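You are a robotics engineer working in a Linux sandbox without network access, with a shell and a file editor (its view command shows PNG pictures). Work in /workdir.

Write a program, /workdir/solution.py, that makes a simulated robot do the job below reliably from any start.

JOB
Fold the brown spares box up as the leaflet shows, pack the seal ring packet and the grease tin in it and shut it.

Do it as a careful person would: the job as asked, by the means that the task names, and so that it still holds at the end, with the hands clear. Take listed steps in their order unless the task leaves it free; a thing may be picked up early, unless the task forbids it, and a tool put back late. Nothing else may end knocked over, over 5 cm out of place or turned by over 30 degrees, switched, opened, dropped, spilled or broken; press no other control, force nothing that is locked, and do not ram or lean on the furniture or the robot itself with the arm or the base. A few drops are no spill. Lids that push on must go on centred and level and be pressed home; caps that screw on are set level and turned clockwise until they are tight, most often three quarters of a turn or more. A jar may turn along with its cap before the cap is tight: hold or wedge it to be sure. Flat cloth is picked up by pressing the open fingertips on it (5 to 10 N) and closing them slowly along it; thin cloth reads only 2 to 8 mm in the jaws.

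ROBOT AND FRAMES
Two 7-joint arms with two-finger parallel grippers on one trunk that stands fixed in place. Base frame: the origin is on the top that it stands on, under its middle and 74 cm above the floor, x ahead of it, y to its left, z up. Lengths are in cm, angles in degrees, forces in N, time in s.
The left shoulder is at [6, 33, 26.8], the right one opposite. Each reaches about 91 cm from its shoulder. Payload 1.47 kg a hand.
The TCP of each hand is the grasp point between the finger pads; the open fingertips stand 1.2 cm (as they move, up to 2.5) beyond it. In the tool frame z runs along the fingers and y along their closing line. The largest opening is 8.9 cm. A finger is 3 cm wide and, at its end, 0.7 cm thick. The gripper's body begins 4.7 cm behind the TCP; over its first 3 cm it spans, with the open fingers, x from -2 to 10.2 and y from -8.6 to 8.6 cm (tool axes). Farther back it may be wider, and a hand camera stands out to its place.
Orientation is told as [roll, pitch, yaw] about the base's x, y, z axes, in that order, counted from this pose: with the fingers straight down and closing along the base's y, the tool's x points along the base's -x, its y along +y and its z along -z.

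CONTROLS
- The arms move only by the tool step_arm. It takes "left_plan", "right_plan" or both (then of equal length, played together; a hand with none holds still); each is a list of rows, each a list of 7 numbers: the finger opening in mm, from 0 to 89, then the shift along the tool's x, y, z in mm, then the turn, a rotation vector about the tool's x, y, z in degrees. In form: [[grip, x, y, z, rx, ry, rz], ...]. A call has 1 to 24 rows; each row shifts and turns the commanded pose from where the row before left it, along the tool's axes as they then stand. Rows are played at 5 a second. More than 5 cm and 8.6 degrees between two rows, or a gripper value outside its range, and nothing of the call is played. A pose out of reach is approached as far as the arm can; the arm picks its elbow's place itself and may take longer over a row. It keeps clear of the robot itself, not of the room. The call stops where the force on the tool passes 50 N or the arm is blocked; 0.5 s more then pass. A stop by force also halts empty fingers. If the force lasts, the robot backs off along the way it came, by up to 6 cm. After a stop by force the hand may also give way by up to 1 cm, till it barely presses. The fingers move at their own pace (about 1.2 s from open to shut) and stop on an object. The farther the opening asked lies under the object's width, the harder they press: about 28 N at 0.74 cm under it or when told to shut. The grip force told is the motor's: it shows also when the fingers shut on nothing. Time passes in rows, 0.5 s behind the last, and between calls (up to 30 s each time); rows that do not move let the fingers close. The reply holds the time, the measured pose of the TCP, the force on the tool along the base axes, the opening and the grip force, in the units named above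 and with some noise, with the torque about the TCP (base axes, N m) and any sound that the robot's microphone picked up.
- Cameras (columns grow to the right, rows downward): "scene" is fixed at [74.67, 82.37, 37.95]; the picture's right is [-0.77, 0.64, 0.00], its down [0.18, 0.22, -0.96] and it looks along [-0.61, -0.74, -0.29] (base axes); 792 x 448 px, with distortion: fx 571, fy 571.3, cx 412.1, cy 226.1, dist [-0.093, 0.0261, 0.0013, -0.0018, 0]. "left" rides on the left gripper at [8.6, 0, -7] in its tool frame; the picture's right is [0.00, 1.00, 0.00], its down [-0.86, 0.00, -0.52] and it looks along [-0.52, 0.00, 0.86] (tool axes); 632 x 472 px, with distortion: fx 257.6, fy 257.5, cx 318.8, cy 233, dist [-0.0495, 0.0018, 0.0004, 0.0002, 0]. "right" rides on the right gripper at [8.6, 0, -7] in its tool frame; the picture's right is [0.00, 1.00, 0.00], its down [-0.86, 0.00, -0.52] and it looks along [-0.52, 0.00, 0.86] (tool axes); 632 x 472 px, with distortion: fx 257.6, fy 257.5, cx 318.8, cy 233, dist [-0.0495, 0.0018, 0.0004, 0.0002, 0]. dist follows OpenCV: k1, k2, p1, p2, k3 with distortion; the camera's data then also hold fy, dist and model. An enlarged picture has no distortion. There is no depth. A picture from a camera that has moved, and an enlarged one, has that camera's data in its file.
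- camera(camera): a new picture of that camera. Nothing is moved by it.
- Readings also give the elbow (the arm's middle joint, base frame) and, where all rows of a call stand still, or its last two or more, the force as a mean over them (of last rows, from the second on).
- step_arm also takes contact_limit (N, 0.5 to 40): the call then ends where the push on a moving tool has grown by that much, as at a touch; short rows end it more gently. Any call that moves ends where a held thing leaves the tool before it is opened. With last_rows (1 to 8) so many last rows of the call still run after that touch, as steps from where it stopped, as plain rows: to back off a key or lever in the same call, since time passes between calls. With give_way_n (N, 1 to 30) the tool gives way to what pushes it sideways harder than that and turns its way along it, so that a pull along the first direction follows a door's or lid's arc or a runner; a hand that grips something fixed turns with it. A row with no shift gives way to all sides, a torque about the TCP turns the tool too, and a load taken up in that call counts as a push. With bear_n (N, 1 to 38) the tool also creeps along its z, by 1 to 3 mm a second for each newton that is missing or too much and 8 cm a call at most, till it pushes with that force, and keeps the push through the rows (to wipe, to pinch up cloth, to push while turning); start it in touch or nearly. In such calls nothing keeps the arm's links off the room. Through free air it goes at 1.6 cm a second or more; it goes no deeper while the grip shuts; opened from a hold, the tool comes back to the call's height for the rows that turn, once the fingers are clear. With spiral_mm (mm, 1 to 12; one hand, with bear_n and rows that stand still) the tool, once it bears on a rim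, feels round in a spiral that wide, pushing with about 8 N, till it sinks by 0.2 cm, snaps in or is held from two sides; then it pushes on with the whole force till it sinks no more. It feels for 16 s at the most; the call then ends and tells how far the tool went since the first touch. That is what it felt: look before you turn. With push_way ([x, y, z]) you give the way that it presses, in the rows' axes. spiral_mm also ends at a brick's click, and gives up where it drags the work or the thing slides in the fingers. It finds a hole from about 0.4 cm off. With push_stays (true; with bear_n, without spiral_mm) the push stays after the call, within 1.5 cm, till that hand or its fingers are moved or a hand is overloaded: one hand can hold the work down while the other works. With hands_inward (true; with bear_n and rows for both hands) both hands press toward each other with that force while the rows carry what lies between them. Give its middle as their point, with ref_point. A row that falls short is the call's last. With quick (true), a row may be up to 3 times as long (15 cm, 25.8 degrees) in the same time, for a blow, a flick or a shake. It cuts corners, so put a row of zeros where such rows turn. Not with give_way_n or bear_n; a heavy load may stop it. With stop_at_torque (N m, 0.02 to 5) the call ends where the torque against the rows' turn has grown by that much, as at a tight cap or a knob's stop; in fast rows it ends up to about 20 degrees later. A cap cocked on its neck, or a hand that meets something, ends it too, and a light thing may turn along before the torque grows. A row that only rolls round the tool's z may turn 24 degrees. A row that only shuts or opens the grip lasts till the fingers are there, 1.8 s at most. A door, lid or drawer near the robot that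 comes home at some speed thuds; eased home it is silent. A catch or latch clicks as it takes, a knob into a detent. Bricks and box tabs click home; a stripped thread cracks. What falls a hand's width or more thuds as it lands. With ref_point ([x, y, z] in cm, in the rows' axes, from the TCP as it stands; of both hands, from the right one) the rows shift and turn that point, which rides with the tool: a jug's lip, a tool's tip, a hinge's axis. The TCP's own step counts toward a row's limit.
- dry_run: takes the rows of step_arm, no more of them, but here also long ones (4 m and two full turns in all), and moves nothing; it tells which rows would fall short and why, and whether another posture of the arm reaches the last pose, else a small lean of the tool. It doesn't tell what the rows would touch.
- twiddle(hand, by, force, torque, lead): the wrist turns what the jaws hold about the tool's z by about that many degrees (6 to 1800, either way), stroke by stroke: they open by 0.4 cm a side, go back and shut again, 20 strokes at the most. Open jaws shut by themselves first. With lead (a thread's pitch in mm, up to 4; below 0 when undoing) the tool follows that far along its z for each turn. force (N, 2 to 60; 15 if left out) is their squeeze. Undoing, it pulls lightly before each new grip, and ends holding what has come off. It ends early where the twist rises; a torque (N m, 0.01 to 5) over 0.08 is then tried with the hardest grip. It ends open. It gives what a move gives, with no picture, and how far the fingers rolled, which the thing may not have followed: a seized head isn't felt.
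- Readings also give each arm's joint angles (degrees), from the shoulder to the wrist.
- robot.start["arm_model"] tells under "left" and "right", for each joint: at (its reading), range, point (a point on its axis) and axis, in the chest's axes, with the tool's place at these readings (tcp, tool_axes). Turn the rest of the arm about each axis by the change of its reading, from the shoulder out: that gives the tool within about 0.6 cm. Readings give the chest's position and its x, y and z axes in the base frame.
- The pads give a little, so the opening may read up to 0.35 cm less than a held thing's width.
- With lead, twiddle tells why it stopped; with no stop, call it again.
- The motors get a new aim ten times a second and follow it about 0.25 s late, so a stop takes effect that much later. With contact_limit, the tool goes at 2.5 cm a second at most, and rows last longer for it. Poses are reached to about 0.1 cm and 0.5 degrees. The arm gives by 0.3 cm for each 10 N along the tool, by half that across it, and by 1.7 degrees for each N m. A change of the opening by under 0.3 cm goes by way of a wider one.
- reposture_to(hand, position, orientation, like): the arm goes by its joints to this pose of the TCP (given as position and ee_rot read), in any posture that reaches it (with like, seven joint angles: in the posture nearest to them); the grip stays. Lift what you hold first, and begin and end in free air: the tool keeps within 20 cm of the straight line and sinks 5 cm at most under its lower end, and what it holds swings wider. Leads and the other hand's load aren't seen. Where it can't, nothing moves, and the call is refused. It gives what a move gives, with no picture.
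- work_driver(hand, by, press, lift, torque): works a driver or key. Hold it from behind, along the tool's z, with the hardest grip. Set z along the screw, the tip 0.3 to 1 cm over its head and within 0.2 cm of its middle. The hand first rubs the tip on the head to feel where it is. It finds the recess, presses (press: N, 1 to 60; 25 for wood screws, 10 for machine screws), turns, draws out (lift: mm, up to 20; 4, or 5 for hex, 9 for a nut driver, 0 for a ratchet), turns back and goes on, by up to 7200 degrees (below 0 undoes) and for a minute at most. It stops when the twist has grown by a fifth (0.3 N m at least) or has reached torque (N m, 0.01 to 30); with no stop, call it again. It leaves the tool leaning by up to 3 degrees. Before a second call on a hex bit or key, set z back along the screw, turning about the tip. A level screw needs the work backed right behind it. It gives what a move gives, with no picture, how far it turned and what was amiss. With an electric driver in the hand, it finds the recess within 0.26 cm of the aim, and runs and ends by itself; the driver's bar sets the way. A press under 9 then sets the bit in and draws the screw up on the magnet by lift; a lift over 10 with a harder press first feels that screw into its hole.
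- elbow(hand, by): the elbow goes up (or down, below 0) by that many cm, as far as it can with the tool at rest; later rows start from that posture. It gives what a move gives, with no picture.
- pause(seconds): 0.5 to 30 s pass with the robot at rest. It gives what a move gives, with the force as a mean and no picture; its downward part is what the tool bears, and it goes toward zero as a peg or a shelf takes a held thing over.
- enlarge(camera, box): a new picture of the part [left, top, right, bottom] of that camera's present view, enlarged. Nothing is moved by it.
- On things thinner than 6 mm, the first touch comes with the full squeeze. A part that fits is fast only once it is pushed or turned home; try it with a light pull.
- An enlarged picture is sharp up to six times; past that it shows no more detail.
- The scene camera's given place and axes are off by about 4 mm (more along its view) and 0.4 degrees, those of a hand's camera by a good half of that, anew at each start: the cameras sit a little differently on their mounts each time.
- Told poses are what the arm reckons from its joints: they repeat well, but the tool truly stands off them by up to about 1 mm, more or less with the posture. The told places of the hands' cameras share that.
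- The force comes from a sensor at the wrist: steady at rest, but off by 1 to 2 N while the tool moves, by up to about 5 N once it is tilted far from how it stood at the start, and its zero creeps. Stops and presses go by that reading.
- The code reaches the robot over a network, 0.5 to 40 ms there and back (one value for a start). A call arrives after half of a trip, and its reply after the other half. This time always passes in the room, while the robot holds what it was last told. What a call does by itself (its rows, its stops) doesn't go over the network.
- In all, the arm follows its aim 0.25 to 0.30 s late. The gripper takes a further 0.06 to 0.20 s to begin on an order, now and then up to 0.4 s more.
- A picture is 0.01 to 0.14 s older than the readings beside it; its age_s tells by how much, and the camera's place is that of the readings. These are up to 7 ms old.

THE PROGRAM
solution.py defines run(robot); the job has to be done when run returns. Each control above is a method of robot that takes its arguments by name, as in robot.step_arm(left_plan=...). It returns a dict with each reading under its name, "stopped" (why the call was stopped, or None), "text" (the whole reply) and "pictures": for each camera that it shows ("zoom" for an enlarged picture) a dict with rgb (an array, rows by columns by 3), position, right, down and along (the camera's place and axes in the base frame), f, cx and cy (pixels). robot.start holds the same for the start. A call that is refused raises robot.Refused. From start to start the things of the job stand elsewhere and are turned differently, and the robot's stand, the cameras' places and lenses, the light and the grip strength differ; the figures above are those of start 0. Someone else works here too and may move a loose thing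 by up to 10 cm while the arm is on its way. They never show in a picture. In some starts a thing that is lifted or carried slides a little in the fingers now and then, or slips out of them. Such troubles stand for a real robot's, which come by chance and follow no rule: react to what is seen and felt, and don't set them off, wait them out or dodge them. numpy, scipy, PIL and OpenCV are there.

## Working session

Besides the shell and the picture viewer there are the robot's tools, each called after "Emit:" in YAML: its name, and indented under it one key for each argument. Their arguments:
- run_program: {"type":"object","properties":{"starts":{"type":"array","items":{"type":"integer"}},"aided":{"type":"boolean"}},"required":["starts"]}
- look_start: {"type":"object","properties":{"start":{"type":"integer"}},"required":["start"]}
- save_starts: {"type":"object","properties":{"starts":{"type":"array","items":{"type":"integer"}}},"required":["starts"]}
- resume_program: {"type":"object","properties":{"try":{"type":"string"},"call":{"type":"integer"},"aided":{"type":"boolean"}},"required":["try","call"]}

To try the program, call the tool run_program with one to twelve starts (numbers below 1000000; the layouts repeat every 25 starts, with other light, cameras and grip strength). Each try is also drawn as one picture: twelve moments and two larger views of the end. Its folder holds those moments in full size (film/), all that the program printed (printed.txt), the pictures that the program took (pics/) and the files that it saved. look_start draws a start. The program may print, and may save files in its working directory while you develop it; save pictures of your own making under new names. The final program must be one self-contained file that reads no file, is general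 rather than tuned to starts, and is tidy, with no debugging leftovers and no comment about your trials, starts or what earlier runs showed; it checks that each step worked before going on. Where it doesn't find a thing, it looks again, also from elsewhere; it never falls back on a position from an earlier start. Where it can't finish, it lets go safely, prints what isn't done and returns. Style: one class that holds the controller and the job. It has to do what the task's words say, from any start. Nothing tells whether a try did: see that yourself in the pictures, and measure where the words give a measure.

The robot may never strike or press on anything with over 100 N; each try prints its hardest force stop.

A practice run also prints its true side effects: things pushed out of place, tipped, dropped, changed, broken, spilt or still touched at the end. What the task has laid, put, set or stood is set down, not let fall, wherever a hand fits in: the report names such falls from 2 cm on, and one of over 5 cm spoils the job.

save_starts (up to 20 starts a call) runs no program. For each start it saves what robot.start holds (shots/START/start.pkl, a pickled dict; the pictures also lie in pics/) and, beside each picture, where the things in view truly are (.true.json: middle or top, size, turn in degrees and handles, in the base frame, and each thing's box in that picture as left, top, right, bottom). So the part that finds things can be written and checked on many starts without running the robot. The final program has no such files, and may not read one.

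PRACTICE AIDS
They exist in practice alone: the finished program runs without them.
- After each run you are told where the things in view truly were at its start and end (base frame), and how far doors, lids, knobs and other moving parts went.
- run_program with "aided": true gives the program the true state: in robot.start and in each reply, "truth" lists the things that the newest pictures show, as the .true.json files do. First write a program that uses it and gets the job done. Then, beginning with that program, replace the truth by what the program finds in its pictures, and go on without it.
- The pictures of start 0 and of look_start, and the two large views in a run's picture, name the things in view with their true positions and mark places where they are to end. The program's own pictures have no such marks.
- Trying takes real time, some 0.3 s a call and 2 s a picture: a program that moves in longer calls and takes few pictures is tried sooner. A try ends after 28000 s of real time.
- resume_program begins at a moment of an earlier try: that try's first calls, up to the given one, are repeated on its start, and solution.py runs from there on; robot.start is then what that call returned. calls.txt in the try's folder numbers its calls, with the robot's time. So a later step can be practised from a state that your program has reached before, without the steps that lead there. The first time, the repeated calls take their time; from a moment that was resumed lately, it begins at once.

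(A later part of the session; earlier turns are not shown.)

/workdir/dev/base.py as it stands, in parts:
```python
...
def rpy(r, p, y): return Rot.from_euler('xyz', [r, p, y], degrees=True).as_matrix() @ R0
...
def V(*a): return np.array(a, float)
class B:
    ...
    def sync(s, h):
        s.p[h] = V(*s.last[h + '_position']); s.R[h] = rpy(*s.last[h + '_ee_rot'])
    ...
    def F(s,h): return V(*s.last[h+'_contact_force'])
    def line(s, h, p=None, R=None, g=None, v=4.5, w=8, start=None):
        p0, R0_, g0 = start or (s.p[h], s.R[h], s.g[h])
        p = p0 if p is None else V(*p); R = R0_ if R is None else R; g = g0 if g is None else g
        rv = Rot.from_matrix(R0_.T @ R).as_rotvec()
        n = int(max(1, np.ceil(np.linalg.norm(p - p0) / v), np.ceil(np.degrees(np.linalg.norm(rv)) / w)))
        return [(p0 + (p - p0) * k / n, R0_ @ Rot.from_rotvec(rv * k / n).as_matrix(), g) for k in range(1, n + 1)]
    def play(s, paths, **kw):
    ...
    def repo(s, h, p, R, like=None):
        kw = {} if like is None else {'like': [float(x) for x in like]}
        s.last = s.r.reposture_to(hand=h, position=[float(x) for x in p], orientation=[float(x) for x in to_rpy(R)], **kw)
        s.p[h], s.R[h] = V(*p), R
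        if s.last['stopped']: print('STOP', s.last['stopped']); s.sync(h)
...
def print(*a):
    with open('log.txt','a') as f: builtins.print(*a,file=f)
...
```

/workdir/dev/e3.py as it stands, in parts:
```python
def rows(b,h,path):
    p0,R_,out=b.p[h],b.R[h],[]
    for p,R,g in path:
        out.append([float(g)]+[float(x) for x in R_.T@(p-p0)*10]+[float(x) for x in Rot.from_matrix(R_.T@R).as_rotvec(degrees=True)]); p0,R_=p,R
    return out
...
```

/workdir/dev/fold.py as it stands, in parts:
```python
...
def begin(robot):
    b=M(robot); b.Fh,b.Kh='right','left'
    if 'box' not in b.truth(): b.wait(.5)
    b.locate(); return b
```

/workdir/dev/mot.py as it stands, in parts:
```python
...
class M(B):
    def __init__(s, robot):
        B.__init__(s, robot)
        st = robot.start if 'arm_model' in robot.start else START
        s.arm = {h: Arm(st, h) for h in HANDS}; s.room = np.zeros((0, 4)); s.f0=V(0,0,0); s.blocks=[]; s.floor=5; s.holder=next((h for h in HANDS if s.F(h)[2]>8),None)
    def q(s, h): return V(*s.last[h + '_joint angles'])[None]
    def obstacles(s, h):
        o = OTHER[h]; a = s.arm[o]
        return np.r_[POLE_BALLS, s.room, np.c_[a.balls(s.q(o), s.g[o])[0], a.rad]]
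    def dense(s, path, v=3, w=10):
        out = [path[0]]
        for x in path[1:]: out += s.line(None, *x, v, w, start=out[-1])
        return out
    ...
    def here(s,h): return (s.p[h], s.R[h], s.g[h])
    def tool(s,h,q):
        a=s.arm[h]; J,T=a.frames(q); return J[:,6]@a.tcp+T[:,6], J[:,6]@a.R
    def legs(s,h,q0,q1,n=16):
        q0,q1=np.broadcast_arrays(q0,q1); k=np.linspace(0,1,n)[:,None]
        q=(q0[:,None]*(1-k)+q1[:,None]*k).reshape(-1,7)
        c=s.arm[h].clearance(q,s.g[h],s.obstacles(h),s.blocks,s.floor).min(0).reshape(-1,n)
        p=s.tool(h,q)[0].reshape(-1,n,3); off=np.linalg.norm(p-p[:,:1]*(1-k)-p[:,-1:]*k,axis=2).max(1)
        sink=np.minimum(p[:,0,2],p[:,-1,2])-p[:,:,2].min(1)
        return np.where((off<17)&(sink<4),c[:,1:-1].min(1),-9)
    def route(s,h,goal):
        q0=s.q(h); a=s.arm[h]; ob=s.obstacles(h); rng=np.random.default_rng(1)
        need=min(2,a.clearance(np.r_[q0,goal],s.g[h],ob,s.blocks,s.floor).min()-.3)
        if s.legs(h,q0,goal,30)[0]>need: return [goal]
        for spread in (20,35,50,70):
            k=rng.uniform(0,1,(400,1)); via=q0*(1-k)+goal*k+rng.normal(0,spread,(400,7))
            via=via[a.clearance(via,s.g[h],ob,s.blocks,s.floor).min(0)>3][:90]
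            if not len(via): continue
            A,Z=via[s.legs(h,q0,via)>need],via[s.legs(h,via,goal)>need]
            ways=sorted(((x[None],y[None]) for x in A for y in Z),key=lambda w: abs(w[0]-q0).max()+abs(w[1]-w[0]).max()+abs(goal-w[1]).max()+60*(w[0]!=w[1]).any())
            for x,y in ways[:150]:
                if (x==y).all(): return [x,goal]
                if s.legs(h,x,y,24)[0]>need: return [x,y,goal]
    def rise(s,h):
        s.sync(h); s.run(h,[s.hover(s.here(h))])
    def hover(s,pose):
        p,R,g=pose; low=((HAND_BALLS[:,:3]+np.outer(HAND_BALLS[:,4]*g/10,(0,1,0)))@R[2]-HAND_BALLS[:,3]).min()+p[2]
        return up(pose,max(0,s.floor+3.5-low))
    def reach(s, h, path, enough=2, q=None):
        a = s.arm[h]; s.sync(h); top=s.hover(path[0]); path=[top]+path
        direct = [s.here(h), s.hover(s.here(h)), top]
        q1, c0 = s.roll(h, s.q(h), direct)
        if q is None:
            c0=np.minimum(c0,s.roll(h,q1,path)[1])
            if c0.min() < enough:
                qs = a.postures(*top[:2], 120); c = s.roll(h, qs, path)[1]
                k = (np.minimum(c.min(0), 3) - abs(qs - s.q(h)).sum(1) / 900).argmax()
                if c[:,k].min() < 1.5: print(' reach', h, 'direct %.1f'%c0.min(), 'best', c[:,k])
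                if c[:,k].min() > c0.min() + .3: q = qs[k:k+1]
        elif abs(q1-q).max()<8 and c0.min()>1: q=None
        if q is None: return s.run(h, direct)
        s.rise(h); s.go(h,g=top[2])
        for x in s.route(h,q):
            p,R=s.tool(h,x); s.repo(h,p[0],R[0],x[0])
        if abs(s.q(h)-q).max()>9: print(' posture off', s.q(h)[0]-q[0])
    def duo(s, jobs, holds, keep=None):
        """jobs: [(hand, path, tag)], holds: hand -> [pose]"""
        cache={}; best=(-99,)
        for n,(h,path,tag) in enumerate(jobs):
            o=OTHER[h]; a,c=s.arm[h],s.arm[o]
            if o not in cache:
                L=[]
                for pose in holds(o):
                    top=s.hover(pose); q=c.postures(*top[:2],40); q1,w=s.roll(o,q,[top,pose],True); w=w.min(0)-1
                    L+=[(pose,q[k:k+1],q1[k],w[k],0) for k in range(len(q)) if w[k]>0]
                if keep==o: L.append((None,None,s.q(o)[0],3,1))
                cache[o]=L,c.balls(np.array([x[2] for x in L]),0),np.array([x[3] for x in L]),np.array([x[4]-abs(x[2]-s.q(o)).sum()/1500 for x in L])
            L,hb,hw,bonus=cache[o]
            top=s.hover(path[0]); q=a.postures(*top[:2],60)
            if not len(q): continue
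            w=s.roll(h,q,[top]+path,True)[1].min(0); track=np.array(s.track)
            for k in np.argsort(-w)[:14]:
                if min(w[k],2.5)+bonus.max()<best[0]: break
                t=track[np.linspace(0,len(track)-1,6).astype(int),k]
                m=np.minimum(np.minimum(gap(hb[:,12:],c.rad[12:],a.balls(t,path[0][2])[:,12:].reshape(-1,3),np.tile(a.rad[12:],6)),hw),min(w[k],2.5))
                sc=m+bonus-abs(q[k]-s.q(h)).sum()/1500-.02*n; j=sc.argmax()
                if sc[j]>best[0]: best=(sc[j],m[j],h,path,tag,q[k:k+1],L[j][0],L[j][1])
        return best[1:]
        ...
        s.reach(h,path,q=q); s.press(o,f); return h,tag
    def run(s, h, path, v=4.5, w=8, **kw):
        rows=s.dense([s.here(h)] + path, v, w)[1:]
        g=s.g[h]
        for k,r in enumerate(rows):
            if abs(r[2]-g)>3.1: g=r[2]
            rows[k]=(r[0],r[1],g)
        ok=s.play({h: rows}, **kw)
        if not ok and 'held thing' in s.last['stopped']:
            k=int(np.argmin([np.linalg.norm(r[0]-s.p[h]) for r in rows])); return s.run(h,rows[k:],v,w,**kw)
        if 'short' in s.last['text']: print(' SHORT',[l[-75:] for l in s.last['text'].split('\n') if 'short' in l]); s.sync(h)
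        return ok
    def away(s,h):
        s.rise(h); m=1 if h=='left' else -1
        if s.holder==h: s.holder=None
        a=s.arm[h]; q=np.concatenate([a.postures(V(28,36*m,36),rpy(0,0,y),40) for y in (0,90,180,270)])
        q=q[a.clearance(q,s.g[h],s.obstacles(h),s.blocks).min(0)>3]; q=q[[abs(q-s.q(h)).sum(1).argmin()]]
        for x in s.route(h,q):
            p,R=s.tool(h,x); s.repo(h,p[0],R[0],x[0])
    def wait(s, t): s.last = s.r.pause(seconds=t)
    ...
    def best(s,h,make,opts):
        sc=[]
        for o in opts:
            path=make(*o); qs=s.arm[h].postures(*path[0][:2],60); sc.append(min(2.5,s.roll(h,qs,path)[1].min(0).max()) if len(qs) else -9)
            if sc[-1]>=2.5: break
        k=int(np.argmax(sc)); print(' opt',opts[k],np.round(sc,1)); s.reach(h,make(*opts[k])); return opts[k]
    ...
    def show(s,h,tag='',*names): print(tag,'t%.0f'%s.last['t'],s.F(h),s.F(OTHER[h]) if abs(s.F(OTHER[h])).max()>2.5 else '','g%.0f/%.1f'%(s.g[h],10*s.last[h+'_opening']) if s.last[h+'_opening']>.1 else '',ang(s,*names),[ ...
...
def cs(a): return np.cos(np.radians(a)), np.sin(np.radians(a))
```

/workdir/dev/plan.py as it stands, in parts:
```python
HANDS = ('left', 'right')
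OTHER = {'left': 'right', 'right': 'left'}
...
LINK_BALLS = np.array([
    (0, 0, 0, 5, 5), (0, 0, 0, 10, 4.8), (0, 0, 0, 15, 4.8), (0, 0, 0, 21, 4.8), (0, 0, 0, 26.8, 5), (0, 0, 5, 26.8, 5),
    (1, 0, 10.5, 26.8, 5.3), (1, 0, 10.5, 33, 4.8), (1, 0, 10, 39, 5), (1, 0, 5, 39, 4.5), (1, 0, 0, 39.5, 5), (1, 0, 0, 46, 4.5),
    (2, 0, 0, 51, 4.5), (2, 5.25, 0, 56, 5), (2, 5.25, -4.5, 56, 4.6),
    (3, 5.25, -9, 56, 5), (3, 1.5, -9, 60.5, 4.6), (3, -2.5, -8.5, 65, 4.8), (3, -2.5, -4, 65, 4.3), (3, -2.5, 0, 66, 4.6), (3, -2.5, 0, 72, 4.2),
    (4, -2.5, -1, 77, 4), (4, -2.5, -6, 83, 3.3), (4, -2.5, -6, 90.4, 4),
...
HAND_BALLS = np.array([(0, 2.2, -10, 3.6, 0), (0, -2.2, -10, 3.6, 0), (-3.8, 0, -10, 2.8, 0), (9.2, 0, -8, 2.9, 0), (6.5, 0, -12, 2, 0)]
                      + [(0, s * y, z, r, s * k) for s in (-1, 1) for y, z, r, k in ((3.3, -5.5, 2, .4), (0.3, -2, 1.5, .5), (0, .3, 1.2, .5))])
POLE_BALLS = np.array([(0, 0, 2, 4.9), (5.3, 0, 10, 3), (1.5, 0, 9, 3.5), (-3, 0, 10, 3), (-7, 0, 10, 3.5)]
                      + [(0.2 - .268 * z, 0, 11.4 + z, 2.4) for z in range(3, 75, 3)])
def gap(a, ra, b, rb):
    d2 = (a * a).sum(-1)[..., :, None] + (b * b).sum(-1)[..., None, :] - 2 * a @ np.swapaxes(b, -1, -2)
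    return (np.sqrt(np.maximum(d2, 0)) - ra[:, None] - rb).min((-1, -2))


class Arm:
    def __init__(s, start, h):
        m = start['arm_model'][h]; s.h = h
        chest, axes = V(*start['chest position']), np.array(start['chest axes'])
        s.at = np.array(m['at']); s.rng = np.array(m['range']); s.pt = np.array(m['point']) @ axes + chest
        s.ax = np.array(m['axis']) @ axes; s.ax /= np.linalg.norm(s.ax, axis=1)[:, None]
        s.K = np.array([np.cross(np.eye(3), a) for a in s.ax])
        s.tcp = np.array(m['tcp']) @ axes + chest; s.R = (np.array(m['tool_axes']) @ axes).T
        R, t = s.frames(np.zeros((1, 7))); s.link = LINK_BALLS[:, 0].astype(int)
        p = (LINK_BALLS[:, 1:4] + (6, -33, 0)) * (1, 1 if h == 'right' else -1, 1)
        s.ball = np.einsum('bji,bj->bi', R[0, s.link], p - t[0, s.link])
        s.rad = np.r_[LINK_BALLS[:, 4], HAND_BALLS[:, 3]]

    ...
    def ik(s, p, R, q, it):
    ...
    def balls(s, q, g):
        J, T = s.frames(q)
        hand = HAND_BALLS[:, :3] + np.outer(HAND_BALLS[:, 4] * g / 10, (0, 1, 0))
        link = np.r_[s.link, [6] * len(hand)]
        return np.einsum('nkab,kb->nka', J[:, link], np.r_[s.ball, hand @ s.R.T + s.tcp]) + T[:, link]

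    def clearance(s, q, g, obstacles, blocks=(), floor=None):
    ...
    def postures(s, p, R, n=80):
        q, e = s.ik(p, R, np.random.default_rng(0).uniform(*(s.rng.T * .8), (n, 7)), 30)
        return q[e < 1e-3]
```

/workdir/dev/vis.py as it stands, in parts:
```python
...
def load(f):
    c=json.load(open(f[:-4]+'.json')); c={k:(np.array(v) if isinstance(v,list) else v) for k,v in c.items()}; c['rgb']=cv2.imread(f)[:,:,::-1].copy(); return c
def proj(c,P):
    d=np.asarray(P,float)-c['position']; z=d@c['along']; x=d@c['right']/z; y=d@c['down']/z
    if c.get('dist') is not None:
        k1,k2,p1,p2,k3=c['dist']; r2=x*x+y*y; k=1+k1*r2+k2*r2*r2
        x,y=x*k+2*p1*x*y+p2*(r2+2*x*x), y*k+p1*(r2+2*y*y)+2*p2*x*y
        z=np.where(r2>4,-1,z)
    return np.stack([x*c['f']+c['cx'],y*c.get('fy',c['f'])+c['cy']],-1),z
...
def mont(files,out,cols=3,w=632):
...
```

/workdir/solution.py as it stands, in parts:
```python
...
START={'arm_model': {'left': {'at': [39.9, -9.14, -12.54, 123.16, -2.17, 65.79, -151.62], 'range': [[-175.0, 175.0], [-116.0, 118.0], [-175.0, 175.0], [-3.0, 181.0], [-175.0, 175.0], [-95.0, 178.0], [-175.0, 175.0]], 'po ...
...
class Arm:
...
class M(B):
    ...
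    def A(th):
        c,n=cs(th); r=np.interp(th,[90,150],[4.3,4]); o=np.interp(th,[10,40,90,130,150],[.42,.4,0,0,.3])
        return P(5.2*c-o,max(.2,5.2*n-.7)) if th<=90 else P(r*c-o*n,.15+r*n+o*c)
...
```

```bash
cd /workdir; bash dev/l
```

```text
 reach left direct -1874.2 best [-3.03  9.    3.36  9.    6.55  6.  ]
lean 0 pushed 0.30 4.87 t52 [12.  -0.4 14. ] [-3.8 -0.4 16.6] g80/80.4  [23.5, 7.6, 0.2] 1.0 t0 
th5 t53 [11.  -0.4  6.4] [-5.1  0.7 16.4] g80/80.4 RS=0 [23.5, 7.6, 0.2] 1.0 t0 
th10 t54 [8.9 0.5 3.8] [-5.2  0.3 16.5] g80/80.0 RS=0 [23.5, 7.6, 0.2] 1.0 t0 
th15 t55 [ 9.8  0.3 -0.3] [-5.5  0.5 16.7] g80/79.2 RS=0 [23.5, 7.6, 0.2] 1.0 t0 
th20 t56 [ 9.9  1.4 -1.3] [-6.   0.  16.5] g80/79.2 RS=0 [23.5, 7.6, 0.2] 1.0 t0 
th25 t57 [ 9.3  2.  -2. ] [-6.5 -0.2 16.4] g80/78.8 RS=0 [23.5, 7.6, 0.2] 1.0 t0 
th30 t58 [10.5  3.  -2.3] [-6.9 -0.6 15.7] g80/78.8 RS=0 [23.5, 7.5, 0.2] 1.0 t0 
th40 t59 [ 5.1  4.1 -0.2] [-6.2 -1.9 15.5] g80/79.2 RS=0 [23.4, 7.5, 0.2] 1.0 t0 
th50 t61 [11.5  5.4 -3.7] [-8.2 -3.9 16. ] g80/77.6 RS=0 [23.4, 7.5, 0.2] 1.0 t0 
th60 t62 [12.   8.6 -1.6] [-10.   -6.1  15.7] g80/78.0 RS=0 [23.2, 7.4, 0.2] 1.0 t0 
th75 t64 [17.8  9.1 -3.8] [-12.8  -8.1  16.7] g80/76.4 RS=0 [23.1, 7.4, 0.2] 1.0 t0 
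```

```bash
cd /workdir; python3 - <<'E'
import re
s=open('dev/mot.py').read()
a=s.index('    def duo('); b=s.index('    def run(')
new='''    def options(s,h,paths,n=24,keep=4):
        """For each path the best few postures: (path index, start posture, balls on the way, clearance)."""
        a=s.arm[h]; ob=np.r_[POLE_BALLS,s.room]; D=[s.dense([s.hover(x[0])]+x,4,15) for x in paths]; K=max(len(d) for d in D)
        which=np.repeat(np.arange(len(D)),n); q=np.random.default_rng(0).uniform(*(a.rng.T*.8),(len(which),7)); q[::n]=s.q(h)
        track=[]
        for k in range(K):
            p,R,g=(np.array([d[round(k*(len(d)-1)/max(1,K-1))][i] for d in D])[which] for i in range(3))
            q1,e=a.ik(p,R,q,3 if k else 25)
            if not k: which,q,q1,e,g=(x[e<1e-3] for x in (which,q1,q1,e,g)); worst=np.full(len(q),9.)
            if not len(q): return None
            worst=np.minimum(np.minimum(worst,a.clearance(q1,g,ob,s.blocks).min(0)),np.minimum(6-e*2000,10-abs(q1-q).max(1)/4)); q=q1; track.append((q,g))
        rank=np.argsort(-np.minimum(worst,3)+abs(track[0][0]-s.q(h)).sum(1)/1500); pick=[]
        for i in range(len(D)):
            mine=[]
            for j in rank[which[rank]==i]:
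                if worst[j]>-1 and len(mine)<keep and all(abs(q[j]-q[m]).max()>35 for m in mine): mine.append(j)
            pick+=mine
        if not pick: return None
        balls=np.stack([a.balls(track[k][0][pick],track[k][1][pick]) for k in np.linspace(0,K-1,6).round().astype(int)],1)
        return which[pick],track[0][0][pick],balls,worst[pick]
    def duo(s,jobs):
        """jobs: hand -> [(key, tag, path)]; paths with the same key go together."""
        (wl,ql,bl,cl),(wr,qr,br,cr)=(s.options(h,[x[2] for x in jobs[h]]) for h in HANDS); rad=s.arm['left'].rad[12:]
        cost=lambda h,w,q: abs(q-s.q(h)).sum(1)/1500+.3*w/len(jobs[h])
        top=np.minimum(np.minimum(cl[:,None],cr),3); pen=cost('left',wl,ql)[:,None]+cost('right',wr,qr)
        same=np.array([[jobs['left'][i][0]==jobs['right'][j][0] for j in wr] for i in wl]); bound=np.where(same,top-pen,-99); best=(-50,)
        for k in np.argsort(-bound.ravel())[:20000]:
            i,j=divmod(k,len(wr))
            if bound[i,j]<=best[0]: break
            m=min(top[i,j],gap(bl[i,:,12:],rad,br[j,:,12:],rad).min()-1)
            if m-pen[i,j]>best[0]: best=(m-pen[i,j],m,{'left':jobs['left'][wl[i]]+(ql[[i]],),'right':jobs['right'][wr[j]]+(qr[[j]],)})
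        return best[1:]
    def travel(s,h,q):
        for seed in range(4):
            try:
                for x in s.route(h,q,seed) or [q]*0:
                    p,R=s.tool(h,x); s.repo(h,p[0],R[0],x[0])
                if abs(s.q(h)-q).max()<15: return True
                print(' posture off/no route',h,s.q(h)[0]-q[0]); 
                if seed: return False
            except s.r.Refused as e: print(' refused',h,x[0],(x==q).all(),str(e)[:60])
        return False
    def team(s,jobs):
        t=time.time(); s.holder=None
        for h in HANDS: s.rise(h)
        m,plan=s.duo(jobs); print('team %.1f'%m,[plan[h][:2] for h in HANDS],'%.0fs'%(time.time()-t))
        s.play({h:[(s.p[h],s.R[h],plan[h][2][0][2])] for h in HANDS})
        def room(h): return s.arm[h].clearance(plan[h][3],s.g[h],s.obstacles(h))[0,0]
        first=max(HANDS,key=room)
        if room(first)<3: s.away(OTHER[first])
        for h in (first,OTHER[first]):
            if not s.travel(h,plan[h][3]): raise Exception('no way')
        return plan
    def both(s,paths,**kw):
        ok=s.play(paths,**kw)
        if 'short' in s.last['text']: print(' SHORT',[l[-75:] for l in s.last['text'].split('\\n') if 'short' in l])
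        return ok
    def two(s,poses,v=4.5,w=8):
        n=max(len(s.line(h,*poses[h],v,w)) for h in poses); rows={}
        for h,(p,R,g) in poses.items():
            rv=Rot.from_matrix(s.R[h].T@R).as_rotvec(); rows[h]=[(s.p[h]+(p-s.p[h])*k/n,s.R[h]@Rot.from_rotvec(rv*k/n).as_matrix(),g) for k in range(1,n+1)]
        return s.both(rows)
'''
s=s[:a]+new+s[b:]
s=s.replace("def route(s,h,goal):","def route(s,h,goal,seed=0):").replace("rng=np.random.default_rng(1)","rng=np.random.default_rng(seed)").replace("if s.legs(h,q0,goal,30)[0]>need: return [goal]","if not seed and s.legs(h,q0,goal,30)[0]>need: return [goal]")
s=s.replace('''q=q[[abs(q-s.q(h)).sum(1).argmin()]]
        for x in s.route(h,q):
            p,R=s.tool(h,x); s.repo(h,p[0],R[0],x[0])''','''q=q[[abs(q-s.q(h)).sum(1).argmin()]]
        s.travel(h,q)''')
s=s.replace('''        for x in s.route(h,q):
            p,R=s.tool(h,x); s.repo(h,p[0],R[0],x[0])
        if abs(s.q(h)-q).max()>9: print(' posture off', s.q(h)[0]-q[0])''','''        if not s.travel(h,q): raise Exception('no way')''')
s=s.replace("s.sync(h); s.run(h,[s.hover(s.here(h))])","s.sync(h); top=s.hover(s.here(h))\n        if top[0][2]>s.p[h][2]+.3: s.run(h,[top]); s.sync(h)")
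open('dev/mot.py','w').write(s)
s=open('dev/plan.py').read()
s=s.replace('''        hand = HAND_BALLS[:, :3] + np.outer(HAND_BALLS[:, 4] * g / 10, (0, 1, 0))
        link = np.r_[s.link, [6] * len(hand)]
        return np.einsum('nkab,kb->nka', J[:, link], np.r_[s.ball, hand @ s.R.T + s.tcp]) + T[:, link]''','''        hand = HAND_BALLS[:, :3] + (np.broadcast_to(g, len(q))[:, None] * HAND_BALLS[:, 4] / 10)[..., None] * (0, 1, 0)
        return np.concatenate([np.einsum('nkab,kb->nka', J[:, s.link], s.ball) + T[:, s.link],
                               (hand @ s.R.T + s.tcp) @ J[:, 6].transpose(0, 2, 1) + T[:, 6:]], 1)''')
open('dev/plan.py','w').write(s)
E
cat > dev/e6.py <<'E'
def run(robot):
    b=begin(robot); L=5.21
    def P(s,v,yaw,tv,u,z): return b.P(s*(9.15+u),v,z,yaw,tv=tv,pt=(-1.5*s*(1 if yaw==0 else -1),0,0))
    jobs={h:[((v,s*m),(s,v,yaw,tv),[P(s,v,yaw,tv,u,z) for u,z in ((5.8,0),(0,5),(-4,2.5))]) for tv in (0,15,-15) for v in (0,4,-4,7.5,-7.5) for s in (1,-1) for yaw in (0,180)] for h,m in zip(HANDS,(1,-1))}
    plan=b.team(jobs); o={h:plan[h][1] for h in HANDS}
    def go(u,z,v=4.5): return b.two({h:P(*o[h],u,z) for h in HANDS},v)
    go(L+.7,.6); go(L+.7,-.15,.3); b.show('left','down')
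    for u in (5.1,4.6,4.1): go(u,-.15,.3); b.show('left','in%.1f'%u)
    e=4.1
    for th in (5,10,15,20,25,30,40,50,60,75,90,105,120,135,150,160):
        c,n=cs(th); ok=go(e*c,e*n,.3); b.show('left','th%d'%th,'RS')
        if abs(b.F('left')).max()<1.5 or not ok: break
E
bash dev/mk dev/fold.py dev/e6.py
```

```text
(no output)
```

Emit:
run_program:
  starts: [10]
  aided: true

```text
start 10: the program crashed; ended at 15 s after 11 calls; force stops 0; side effects: none; picture: runs/031_start10/film.png
truly, at the start (base frame, cm): brown spares box middle [23.7, 7.5, 0.2], turned 1.0 degrees; seal ring packet middle [24.5, -26.1, 0.9], turned 120.0 degrees; brown spares box inside top [23.7, 7.7, 0.3], turned 1.0 degrees; grease tin middle [11.6, -23.1, 0.9], turned -118.0 degrees; brown spares box right side middle [35.6, 7.7, 0.2], turned to 0.0 degrees (shut 90.0, open 0.0); brown spares box right front ear middle [35.7, -4.6, 0.2], turned to -0.0 degrees (shut 90.0, open 0.0); brown spares box right back ear middle [35.4, 19.9, 0.2], turned to 0.0 degrees (shut 90.0, open 0.0); brown spares box front wall middle [23.9, -4.8, 0.2], turned to -0.0 degrees (shut 90.0, open 0.0); brown spares box back wall middle [23.6, 19.9, 0.2], turned to -0.0 degrees (shut 90.0, open 0.0); brown spares box wall top middle [23.9, -7.8, 0.2], turned to -0.0 degrees (shut 90.0, open 0.0); brown spares box inner wall middle [24.0, -10.7, 0.2], turned to -0.0 degrees (shut 90.0, open 0.0); brown spares box right lid wing middle [34.2, 32.1, 0.2], turned to 0.0 degrees (shut 90.0, open 0.0); brown spares box lid middle [23.5, 31.7, 0.2], turned to 0.0 degrees (shut 90.0, open 0.0); brown spares box left side middle [11.9, 7.4, 0.2], turned to 0.0 degrees (shut 90.0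, open 0.0); brown spares box left front ear middle [12.1, -4.9, 0.2], turned to -0.0 degrees (shut 90.0, open 0.0); brown spares box left back ear middle [11.8, 19.6, 0.2], turned to 0.0 degrees (shut 90.0, open 0.0)
truly, at the end (base frame, cm): brown spares box middle [23.7, 7.5, 0.2], turned 1.0 degrees; seal ring packet middle [24.5, -26.1, 0.9], turned 120.0 degrees; brown spares box inside top [23.7, 7.7, 0.3], turned 1.0 degrees; grease tin middle [11.6, -23.1, 0.9], turned -118.0 degrees; brown spares box right back ear middle [35.4, 19.9, 0.2], turned to 0.0 degrees (shut 90.0, open 0.0); brown spares box right side middle [35.6, 7.7, 0.2], turned to 0.0 degrees (shut 90.0, open 0.0); brown spares box back wall middle [23.6, 19.9, 0.2], turned to -0.0 degrees (shut 90.0, open 0.0); brown spares box right lid wing middle [34.2, 32.1, 0.2], turned to 0.0 degrees (shut 90.0, open 0.0); brown spares box right front ear middle [35.7, -4.6, 0.2], turned to -0.0 degrees (shut 90.0, open 0.0); brown spares box lid middle [23.5, 31.7, 0.2], turned to 0.0 degrees (shut 90.0, open 0.0); brown spares box front wall middle [23.9, -4.8, 0.2], turned to -0.0 degrees (shut 90.0, open 0.0); brown spares box wall top middle [23.9, -7.8, 0.2], turned to -0.0 degrees (shut 90.0, open 0.0); brown spares box left back ear middle [11.8, 19.6, 0.2], turned to 0.0 degrees (shut 90.0, open 0.0); brown spares box left side middle [11.9, 7.4, 0.2], turned to 0.0 degrees (shut 90.0, open 0.0); brown spares box inner wall middle [24.0, -10.7, 0.2], turned to -0.0 degrees (shut 90.0, open 0.0); brown spares box left lid wing middle [12.7, 31.9, 0.2], turned to 0.0 degrees (shut 90.0, open 0.0)
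truly, parts that move: brown spares box right side turns from 90 (shut) to 0 (open) degrees: 0 at the start, 0 to 0 on the way, 0 at the end; brown spares box right front ear turns from 90 (shut) to 0 (open) degrees: -0 at the start, -0 to -0 on the way, -0 at the end; brown spares box right back ear turns from 90 (shut) to 0 (open) degrees: 0 at the start, 0 to 0 on the way, 0 at the end; brown spares box front wall turns from 90 (shut) to 0 (open) degrees: -0 at the start, -0 to -0 on the way, -0 at the end; brown spares box back wall turns from 90 (shut) to 0 (open) degrees: -0 at the start, -0 to -0 on the way, -0 at the end; brown spares box wall top turns from 90 (shut) to 0 (open) degrees: -0 at the start, -0 to -0 on the way, -0 at the end; brown spares box inner wall turns from 90 (shut) to 0 (open) degrees: -0 at the start, -0 to -0 on the way, -0 at the end; brown spares box right lid wing turns from 90 (shut) to 0 (open) degrees: 0 at the start, 0 to 0 on the way, 0 at the end
Traceback (most recent call last):
  File "solution.py", line 370, in run
    plan=b.team(jobs); o={h:plan[h][1] for h in HANDS}
  File "solution.py", line 265, in team
    if not s.travel(h,plan[h][3]): raise Exception('no way')
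                                   ^^^^^^^^^^^^^^^^^^^^^^^^^
Exception: no way
```

```bash
cd /workdir; bash dev/l
```

```text
team 1.7 [((7.5, 1), (1, 7.5, 0, -15)), ((7.5, 1), (-1, 7.5, 180, 15))] 1s
 refused right [ -79.83  -59.97  152.     55.88 -158.14  -83.9    75.83] True it found no way there; nothing moved
 refused right [ -79.83  -59.97  152.     55.88 -158.14  -83.9    75.83] True it found no way there; nothing moved
 refused right [ -79.83  -59.97  152.     55.88 -158.14  -83.9    75.83] True it found no way there; nothing moved
 refused right [ -79.83  -59.97  152.     55.88 -158.14  -83.9    75.83] True it found no way there; nothing moved
```

```bash
cd /workdir; cat > dev/e6.py <<'E'
def run(robot):
    b=begin(robot); rng=np.random.default_rng(0); data=[]
    b.play({h:[(b.p[h],b.R[h],0)] for h in HANDS})
    def cats(h,q):
        a=b.arm[h]; ob=b.obstacles(h); n=len(POLE_BALLS)
        c=a.clearance(q,0,ob[:n],(),4); d=a.clearance(q,0,ob[n:])
        B_=a.balls(q,0)[:,5:]; leaf=np.maximum(B_[:,:,0]+2,B_[:,:,2]-30); leaf=np.maximum(leaf,5-B_[:,:,1])-a.rad[5:]
        return np.stack([c[0],c[1],d[0],np.minimum(c[2:].min(0),leaf.min(1))])
    def attempt(h,q):
        p,R=b.tool(h,q); q0=b.q(h)
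        try: b.repo(h,p[0],R[0],q[0]); ok=1
        except robot.Refused as e: ok=0
        data.append((h,q0[0],q[0],b.q(OTHER[h])[0],ok,b.q(h)[0],b.last['stopped'])); pickle.dump(data,open('cal.pkl','wb')); return ok
    while len(data)<330 and b.last['t']<520:
        for h in HANDS:
            a=b.arm[h]; m=1 if h=='left' else -1
            for _ in range(20):
                q=a.postures(V(rng.uniform(5,32),m*rng.uniform(-14,24),rng.uniform(12,22)),rpy(rng.normal(0,12),rng.normal(0,12),rng.uniform(0,360)),20)
                if not len(q): continue
                q=q[(cats(h,q)>V(4,3,4,2)[:,None]).all(0)]
                if not len(q): continue
                q=q[[abs(q-b.q(h)).max(1).argmin()]]; r=b.route(h,q)
                if r and all(attempt(h,x) for x in r): break
            home=b.q(h)
            for cat in (0,1,2,0,2):
                q=home+rng.normal(0,1,(500,7))*rng.uniform(3,22,(500,1)); c=cats(h,q); want=rng.uniform(-.5,4) if cat!=2 else rng.uniform(0,6)
                good=(abs(c[cat]-want)<.5)&(np.delete(c,cat,0)>np.delete(V(4,3,5,1.5),cat)[:,None]).all(0)&(b.tool(h,q)[1][:,2,2]<-.7)
                for x in q[good][:10]:
                    k=np.linspace(0,1,8)[:,None]; c=cats(h,home*(1-k)+x*k)
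                    if c[cat].argmin()==7 and c.min()>-1:
                        if attempt(h,x[None]): attempt(h,home)
                        break
E
bash dev/mk dev/fold.py dev/e6.py
```

```text
(no output)
```

Emit:
run_program:
  starts: [10]
  aided: true

```text
start 10: the program ran to its end; ended at 500 s after 333 calls; force stops 0; side effects: none; picture: runs/032_start10/film.png
truly, at the start (base frame, cm): brown spares box middle [23.7, 7.5, 0.2], turned 1.0 degrees; seal ring packet middle [24.5, -26.1, 0.9], turned 120.0 degrees; brown spares box inside top [23.7, 7.7, 0.3], turned 1.0 degrees; grease tin middle [11.6, -23.1, 0.9], turned -118.0 degrees; brown spares box right side middle [35.6, 7.7, 0.2], turned to 0.0 degrees (shut 90.0, open 0.0); brown spares box right front ear middle [35.7, -4.6, 0.2], turned to -0.0 degrees (shut 90.0, open 0.0); brown spares box right back ear middle [35.4, 19.9, 0.2], turned to 0.0 degrees (shut 90.0, open 0.0); brown spares box front wall middle [23.9, -4.8, 0.2], turned to -0.0 degrees (shut 90.0, open 0.0); brown spares box back wall middle [23.6, 19.9, 0.2], turned to -0.0 degrees (shut 90.0, open 0.0); brown spares box wall top middle [23.9, -7.8, 0.2], turned to -0.0 degrees (shut 90.0, open 0.0); brown spares box inner wall middle [24.0, -10.7, 0.2], turned to -0.0 degrees (shut 90.0, open 0.0); brown spares box right lid wing middle [34.2, 32.1, 0.2], turned to 0.0 degrees (shut 90.0, open 0.0); brown spares box lid middle [23.5, 31.7, 0.2], turned to 0.0 degrees (shut 90.0, open 0.0); brown spares box left side middle [11.9, 7.4, 0.2], turned to 0.0 degrees (shut 90.0, open 0.0); brown spares box left front ear middle [12.1, -4.9, 0.2], turned to -0.0 degrees (shut 90.0, open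 0.0); brown spares box left back ear middle [11.8, 19.6, 0.2], turned to 0.0 degrees (shut 90.0, open 0.0)
truly, at the end (base frame, cm): brown spares box middle [23.7, 7.5, 0.2], turned 1.0 degrees; seal ring packet middle [24.5, -26.1, 0.9], turned 120.0 degrees; grease tin middle [11.6, -23.1, 0.9], turned -118.0 degrees; brown spares box right side middle [35.6, 7.7, 0.2], turned to 0.0 degrees (shut 90.0, open 0.0); brown spares box front wall middle [23.9, -4.8, 0.2], turned to -0.0 degrees (shut 90.0, open 0.0); brown spares box right front ear middle [35.7, -4.6, 0.2], turned to -0.0 degrees (shut 90.0, open 0.0); brown spares box wall top middle [23.9, -7.8, 0.2], turned to -0.0 degrees (shut 90.0, open 0.0); brown spares box left front ear middle [12.1, -4.9, 0.2], turned to -0.0 degrees (shut 90.0, open 0.0); brown spares box back wall middle [23.6, 19.9, 0.2], turned to -0.0 degrees (shut 90.0, open 0.0); brown spares box inner wall middle [24.0, -10.7, 0.2], turned to -0.0 degrees (shut 90.0, open 0.0); brown spares box right back ear middle [35.4, 19.9, 0.2], turned to 0.0 degrees (shut 90.0, open 0.0); brown spares box left side middle [11.9, 7.4, 0.2], turned to 0.0 degrees (shut 90.0, open 0.0); brown spares box lid middle [23.5, 31.7, 0.2], turned to 0.0 degrees (shut 90.0, open 0.0); brown spares box right lid wing middle [34.2, 32.1, 0.2], turned to 0.0 degrees (shut 90.0, open 0.0); brown spares box left lid wing middle [12.7, 31.9, 0.2], turned to 0.0 degrees (shut 90.0, open 0.0); marker pen middle [-15.0, -39.0, 0.9], turned 110.0 degrees
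truly, parts that move: brown spares box right side turns from 90 (shut) to 0 (open) degrees: 0 at the start, 0 to 0 on the way, 0 at the end; brown spares box right front ear turns from 90 (shut) to 0 (open) degrees: -0 at the start, -0 to -0 on the way, -0 at the end; brown spares box right back ear turns from 90 (shut) to 0 (open) degrees: 0 at the start, 0 to 0 on the way, 0 at the end; brown spares box front wall turns from 90 (shut) to 0 (open) degrees: -0 at the start, -0 to -0 on the way, -0 at the end; brown spares box back wall turns from 90 (shut) to 0 (open) degrees: -0 at the start, -0 to -0 on the way, -0 at the end; brown spares box wall top turns from 90 (shut) to 0 (open) degrees: -0 at the start, -0 to -0 on the way, -0 at the end; brown spares box inner wall turns from 90 (shut) to 0 (open) degrees: -0 at the start, -0 to -0 on the way, -0 at the end; brown spares box right lid wing turns from 90 (shut) to 0 (open) degrees: 0 at the start, 0 to 0 on the way, 0 at the end
```

```bash
cd /workdir; bash dev/l | head; cat > dev/cal.py <<'E'
import sys,glob; sys.path.insert(0,'.')
from solution import *
import builtins; print=builtins.print
D=pickle.load(open(sorted(glob.glob('runs/*/cal.pkl'))[-1],'rb')); A={h:Arm(START,h) for h in HANDS}
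print(len(D),sum(d[4] for d in D))
def near(a,ra,b,rb):
    d=np.linalg.norm(a[:,:,None]-b[...,None,:,:],axis=-1)-ra[:,None]-rb; k=np.unravel_index(d.argmin(),d.shape); return d.min(),k
rows=[]
for h,q0,q,qo,ok,q1,st in D:
    a=A[h]; o=A[OTHER[h]]; k=np.linspace(0,1,11)[:,None]; c=a.balls(q0*(1-k)+q*k,0)
    r=[near(c[:,5:],a.rad[5:],POLE_BALLS[:,:3],POLE_BALLS[:,3]),near(c[:,22:],a.rad[22:]+2*(np.arange(22,40)<29),c[:,:12],a.rad[:12]),near(c[:,5:],a.rad[5:],o.balls(qo[None],0)[0],o.rad)]
    j=int(np.argmin([x[0] for x in r])); rows.append((j,r[j][0],'%.1f:%d-%d@%d%s'%(r[j][0],r[j][1][1]+(5,22,5)[j],r[j][1][2],r[j][1][0],'!' if st else ''),ok,abs(q1-q).max()>15))
for j in range(3):
    R=sorted(x for x in rows if x[0]==j)
    print(j,'REF',' '.join(x[2] for x in R if not x[3])); print('  OFF',' '.join(x[2] for x in R if x[3] and x[4])); print('  OK',' '.join(x[2] for x in R if x[3] and not x[4] and x[1]<4 and '@0' not in x[2]))
E
python3 dev/cal.py
```

```text
332 326
0 REF -0.2:36-8@10 0.3:13-12@10
  OFF 
  OK -0.6:32-7@10 -0.2:25-14@10 -0.2:37-1@10 -0.2:34-1@10 0.1:24-14@10 0.2:36-1@10 0.3:32-1@10 0.5:31-6@10 0.6:32-6@10 0.7:36-12@10 0.9:31-10@10 1.1:32-1@10 1.1:32-9@10 1.1:32-10@10 1.5:34-1@10 1.7:31-11@10 1.8:26-16@10 1.9:37-10@10 1.9:36-1@10 2.4:32-9@10 2.5:32-9@10 2.6:24-14@10 2.8:26-13@10 2.9:13-13@10 2.9:32-10@10 3.0:32-8@10 3.0:36-1@10 3.0:34-1@10 3.1:32-13@10 3.3:32-1@10 3.3:32-11@10 3.4:31-16@10 3.4:32-1@10 3.6:34-1@10 3.9:32-8@10 4.0:32-8@10
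1 REF 0.4:31-4@10 2.6:32-4@10
  OFF 5.7:30-4@0
  OK 0.4:32-6@10 0.4:24-6@10 0.4:24-6@10 0.6:24-6@10 0.7:24-6@10 0.9:32-3@10 1.3:24-6@10 1.4:32-3@10 1.7:24-6@10 1.9:32-6@10 2.3:32-4@10 2.5:32-6@10 2.5:31-6@10 2.7:24-6@10 2.7:24-6@10 2.9:32-6@10 2.9:30-4@10 3.0:32-3@10 3.0:32-6@9 3.1:22-7@10 3.1:22-7@10 3.2:24-6@10 3.4:24-6@10 3.4:32-5@10 3.4:24-6@10 3.6:37-6@10 3.9:31-6@10 3.9:32-6@10
2 REF 0.1:37-31@10 1.0:30-13@10
  OFF 7.9:30-32@3
  OK -0.3:30-32@10 -0.1:27-24@10 0.2:29-24@10 0.5:34-25@10 0.6:26-24@10 0.7:34-25@10 0.7:32-32@10 0.8:32-31@10 0.8:31-32@10 1.0:31-32@10 1.1:34-26@10 1.1:32-32@10 1.1:32-32@10 1.3:30-32@10 1.3:25-25@10 1.4:28-31@10 1.7:30-32@10 1.8:30-34@3 1.8:36-30@8 1.9:29-34@10 2.0:32-33@10 2.0:26-26@10 2.0:22-26@10 2.1:32-20@10 2.1:26-27@10 2.2:34-32@10 2.2:26-23@10 2.2:32-32@10 2.3:30-23@10 2.4:32-30@2 2.5:32-32@10 2.5:31-26@10 2.5:36-32@10 2.7:33-34@10 2.7:37-31@10 2.7:32-32@3 2.7:25-25@10 2.7:32-34@6 2.9:32-36@6 2.9:34-8@10 3.0:32-32@10 3.0:34-37@3 3.1:26-26@10 3.1:30-26@6 3.1:32-33@6 3.2:34-30@10 3.2:32-32@10 3.2:25-26@10 3.3:32-32@8 3.3:32-32@7 3.3:32-32@10 3.4:32-30@10 3.4:32-27@10 3.4:32-32@10 3.4:33-32@3 3.4:26-24@10 3.5:32-30@10 3.6:28-26@10 3.6:32-29@2 3.6:31-32@10 3.7:25-25@10 3.7:32-34@6 3.7:34-8@10 3.7:32-34@10 3.8:37-31@8 3.9:32-29@10 3.9:32-27@10 3.9:30-34@10cat: runs/032_start10/log.txt: No such file or directory
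```

```bash
cd /workdir; ls runs/032_start10/film runs/032_start10/pics | head -30; cat > dev/ov.py <<'E'
import sys,glob; sys.path.insert(0,'.'); sys.path.insert(0,'dev')
from solution import *
from vis import *
import builtins; print=builtins.print
A={h:Arm(START,h) for h in HANDS}
a=A['right']; q=V(-79.83,-59.97,152.,55.88,-158.14,-83.9,75.83)[None]; c=a.balls(q,0)[0]
d=np.linalg.norm(c[:,None]-POLE_BALLS[:,:3],axis=2)-a.rad[:,None]-POLE_BALLS[:,3]
for k in np.argsort(d.min(1))[:8]: print(k,c[k],d[k].min().round(1),d[k].argmin())
ims=[]
for n in (10,16):
    st=pickle.load(open('shots/%d/start.pkl'%n,'rb')); cam=load(glob.glob('shots/%d/pics/*scene.png'%n)[0]); im=cam['rgb'][:,:,::-1].copy()
    for h in HANDS:
        c=A[h].balls(V(*st[h+'_joint angles'])[None],89)[0]; uv,z=proj(cam,c)
        for k in range(len(c)):
            if z[k]>0: cv2.circle(im,tuple(uv[k].astype(int)),int(A[h].rad[k]*cam['f']/z[k]),(0,0,255) if h=='left' else (0,200,0),1)
    uv,z=proj(cam,POLE_BALLS[:,:3])
    for k in range(len(z)): cv2.circle(im,tuple(uv[k].astype(int)),int(POLE_BALLS[k,3]*cam['f']/z[k]),(255,255,0),1)
    ims.append(im)
mont(ims,'/tmp/a.png',2,792)
E
python3 dev/ov.py
```

```text
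runs/032_start10/film:
00_0s.png
01_23s.png
02_53s.png
03_75s.png
04_99s.png
05_122s.png
06_162s.png
07_205s.png
08_254s.png
09_316s.png
10_411s.png
11_500s.png

runs/032_start10/pics:
000_left.json
000_left.png
000_right.json
000_right.png
000_scene.json
000_scene.png
13 [ 3.55 -5.41 37.4 ] 4.0 12
19 [ 3.19  6.87 40.51] 5.5 13
14 [ 7.65 -5.75 39.23] 8.5 12
12 [  2.3  -12.39  38.91] 8.5 12
18 [ 6.6   5.66 42.49] 8.6 13
20 [ 4.58 12.31 38.4 ] 10.1 12
34 [ 7.16 13.67 16.17] 10.1 1
36 [ 7.14 15.36  9.71] 11.3 1Traceback (most recent call last):
  File "/workdir/dev/ov.py", line 17, in <module>
    for k in range(len(z)): cv2.circle(im,tuple(uv[k].astype(int)),int(POLE_BALLS[k,3]*cam['f']/z[k]),(255,255,0),1)
                            ~~~~~~~~~~^^^^^^^^^^^^^^^^^^^^^^^^^^^^^^^^^^^^^^^^^^^^^^^^^^^^^^^^^^^^^^^^^^^^^^^^^^^^^^
cv2.error: OpenCV(4.12.0) /io/opencv/modules/imgproc/src/drawing.cpp:1912: error: (-215:Assertion failed) radius >= 0 && thickness <= MAX_THICKNESS && 0 <= shift && shift <= XY_SHIFT in function 'circle'
```

View /tmp/a.png

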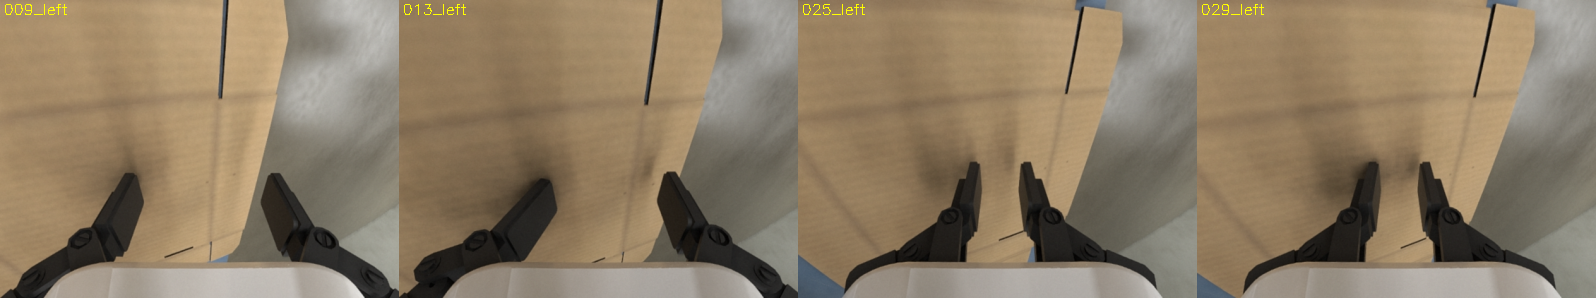

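```bash
cd /workdir; sed -i 's/    for k in range(len(z)): cv2.circle/    for k in np.flatnonzero(z>3): cv2.circle/; s/for n in (10,16)/for n in (0,10,16,5)/' dev/ov.py; python3 dev/ov.py >/dev/null
```

```text
(no output)
```

View /tmp/a.png

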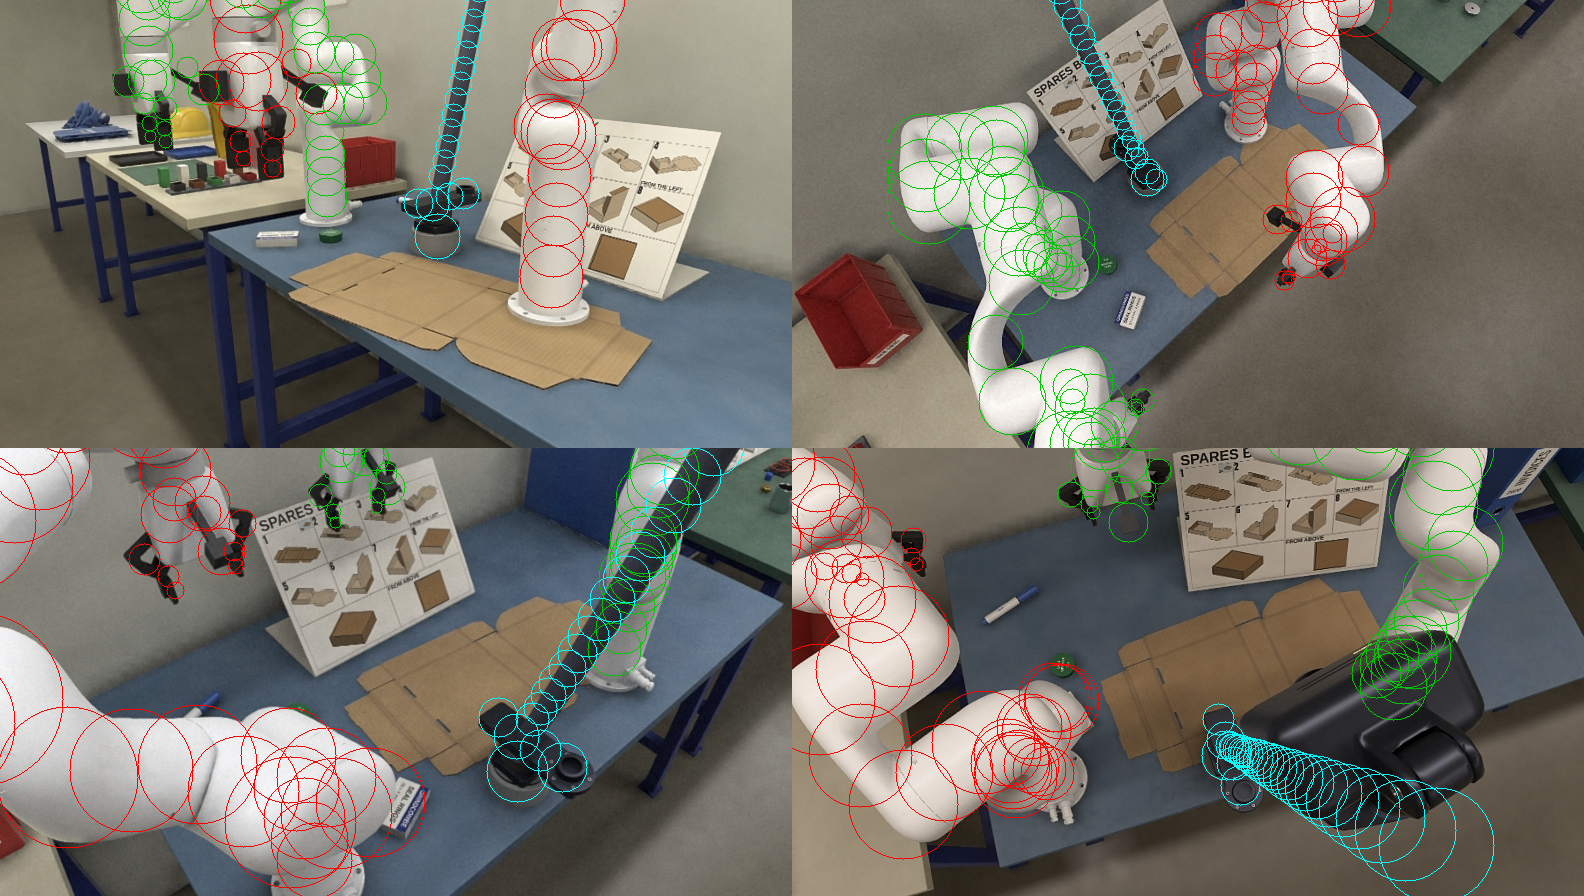

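```bash
cd /workdir; python3 - <<'E'
s=open('dev/plan.py').read()
s=s.replace("s.rad = np.r_[LINK_BALLS[:, 4], HAND_BALLS[:, 3]]","s.rad = np.r_[LINK_BALLS[:, 4], HAND_BALLS[:, 3]]; s.rad[12:21] += 2; s.rad[4] += 1.8")
open('dev/plan.py','w').write(s)
s=open('dev/mot.py').read()
s=s.replace("print(' refused',h,x[0],(x==q).all(),str(e)[:60])","\n                print(' refused',h,x[0],s.q(OTHER[h])[0],(x==q).all(),str(e)[:60])\n                if seed and (x==q).all(): break")
s=s.replace("""            if not s.travel(h,plan[h][3]): raise Exception('no way')
        return plan""","""            if not s.travel(h,plan[h][3]):
                s.banned[h].append(plan[h][3][0])
                if len(s.banned[h])>5: raise Exception('no way')
                return s.team(jobs)
        return plan""")
s=s.replace("s.floor=5;","s.floor=5; s.banned={h:[] for h in HANDS};")
s=s.replace("        rank=np.argsort(","        for x in s.banned[h]: worst[abs(track[0][0]-x).max(1)<20]=-9\n        rank=np.argsort(")
open('dev/mot.py','w').write(s)
E
sed -n '/^def run(robot)/,$p' runs/031_start10/solution.py > dev/e6.py; bash dev/mk dev/fold.py dev/e6.py
```

```text
(no output)
```

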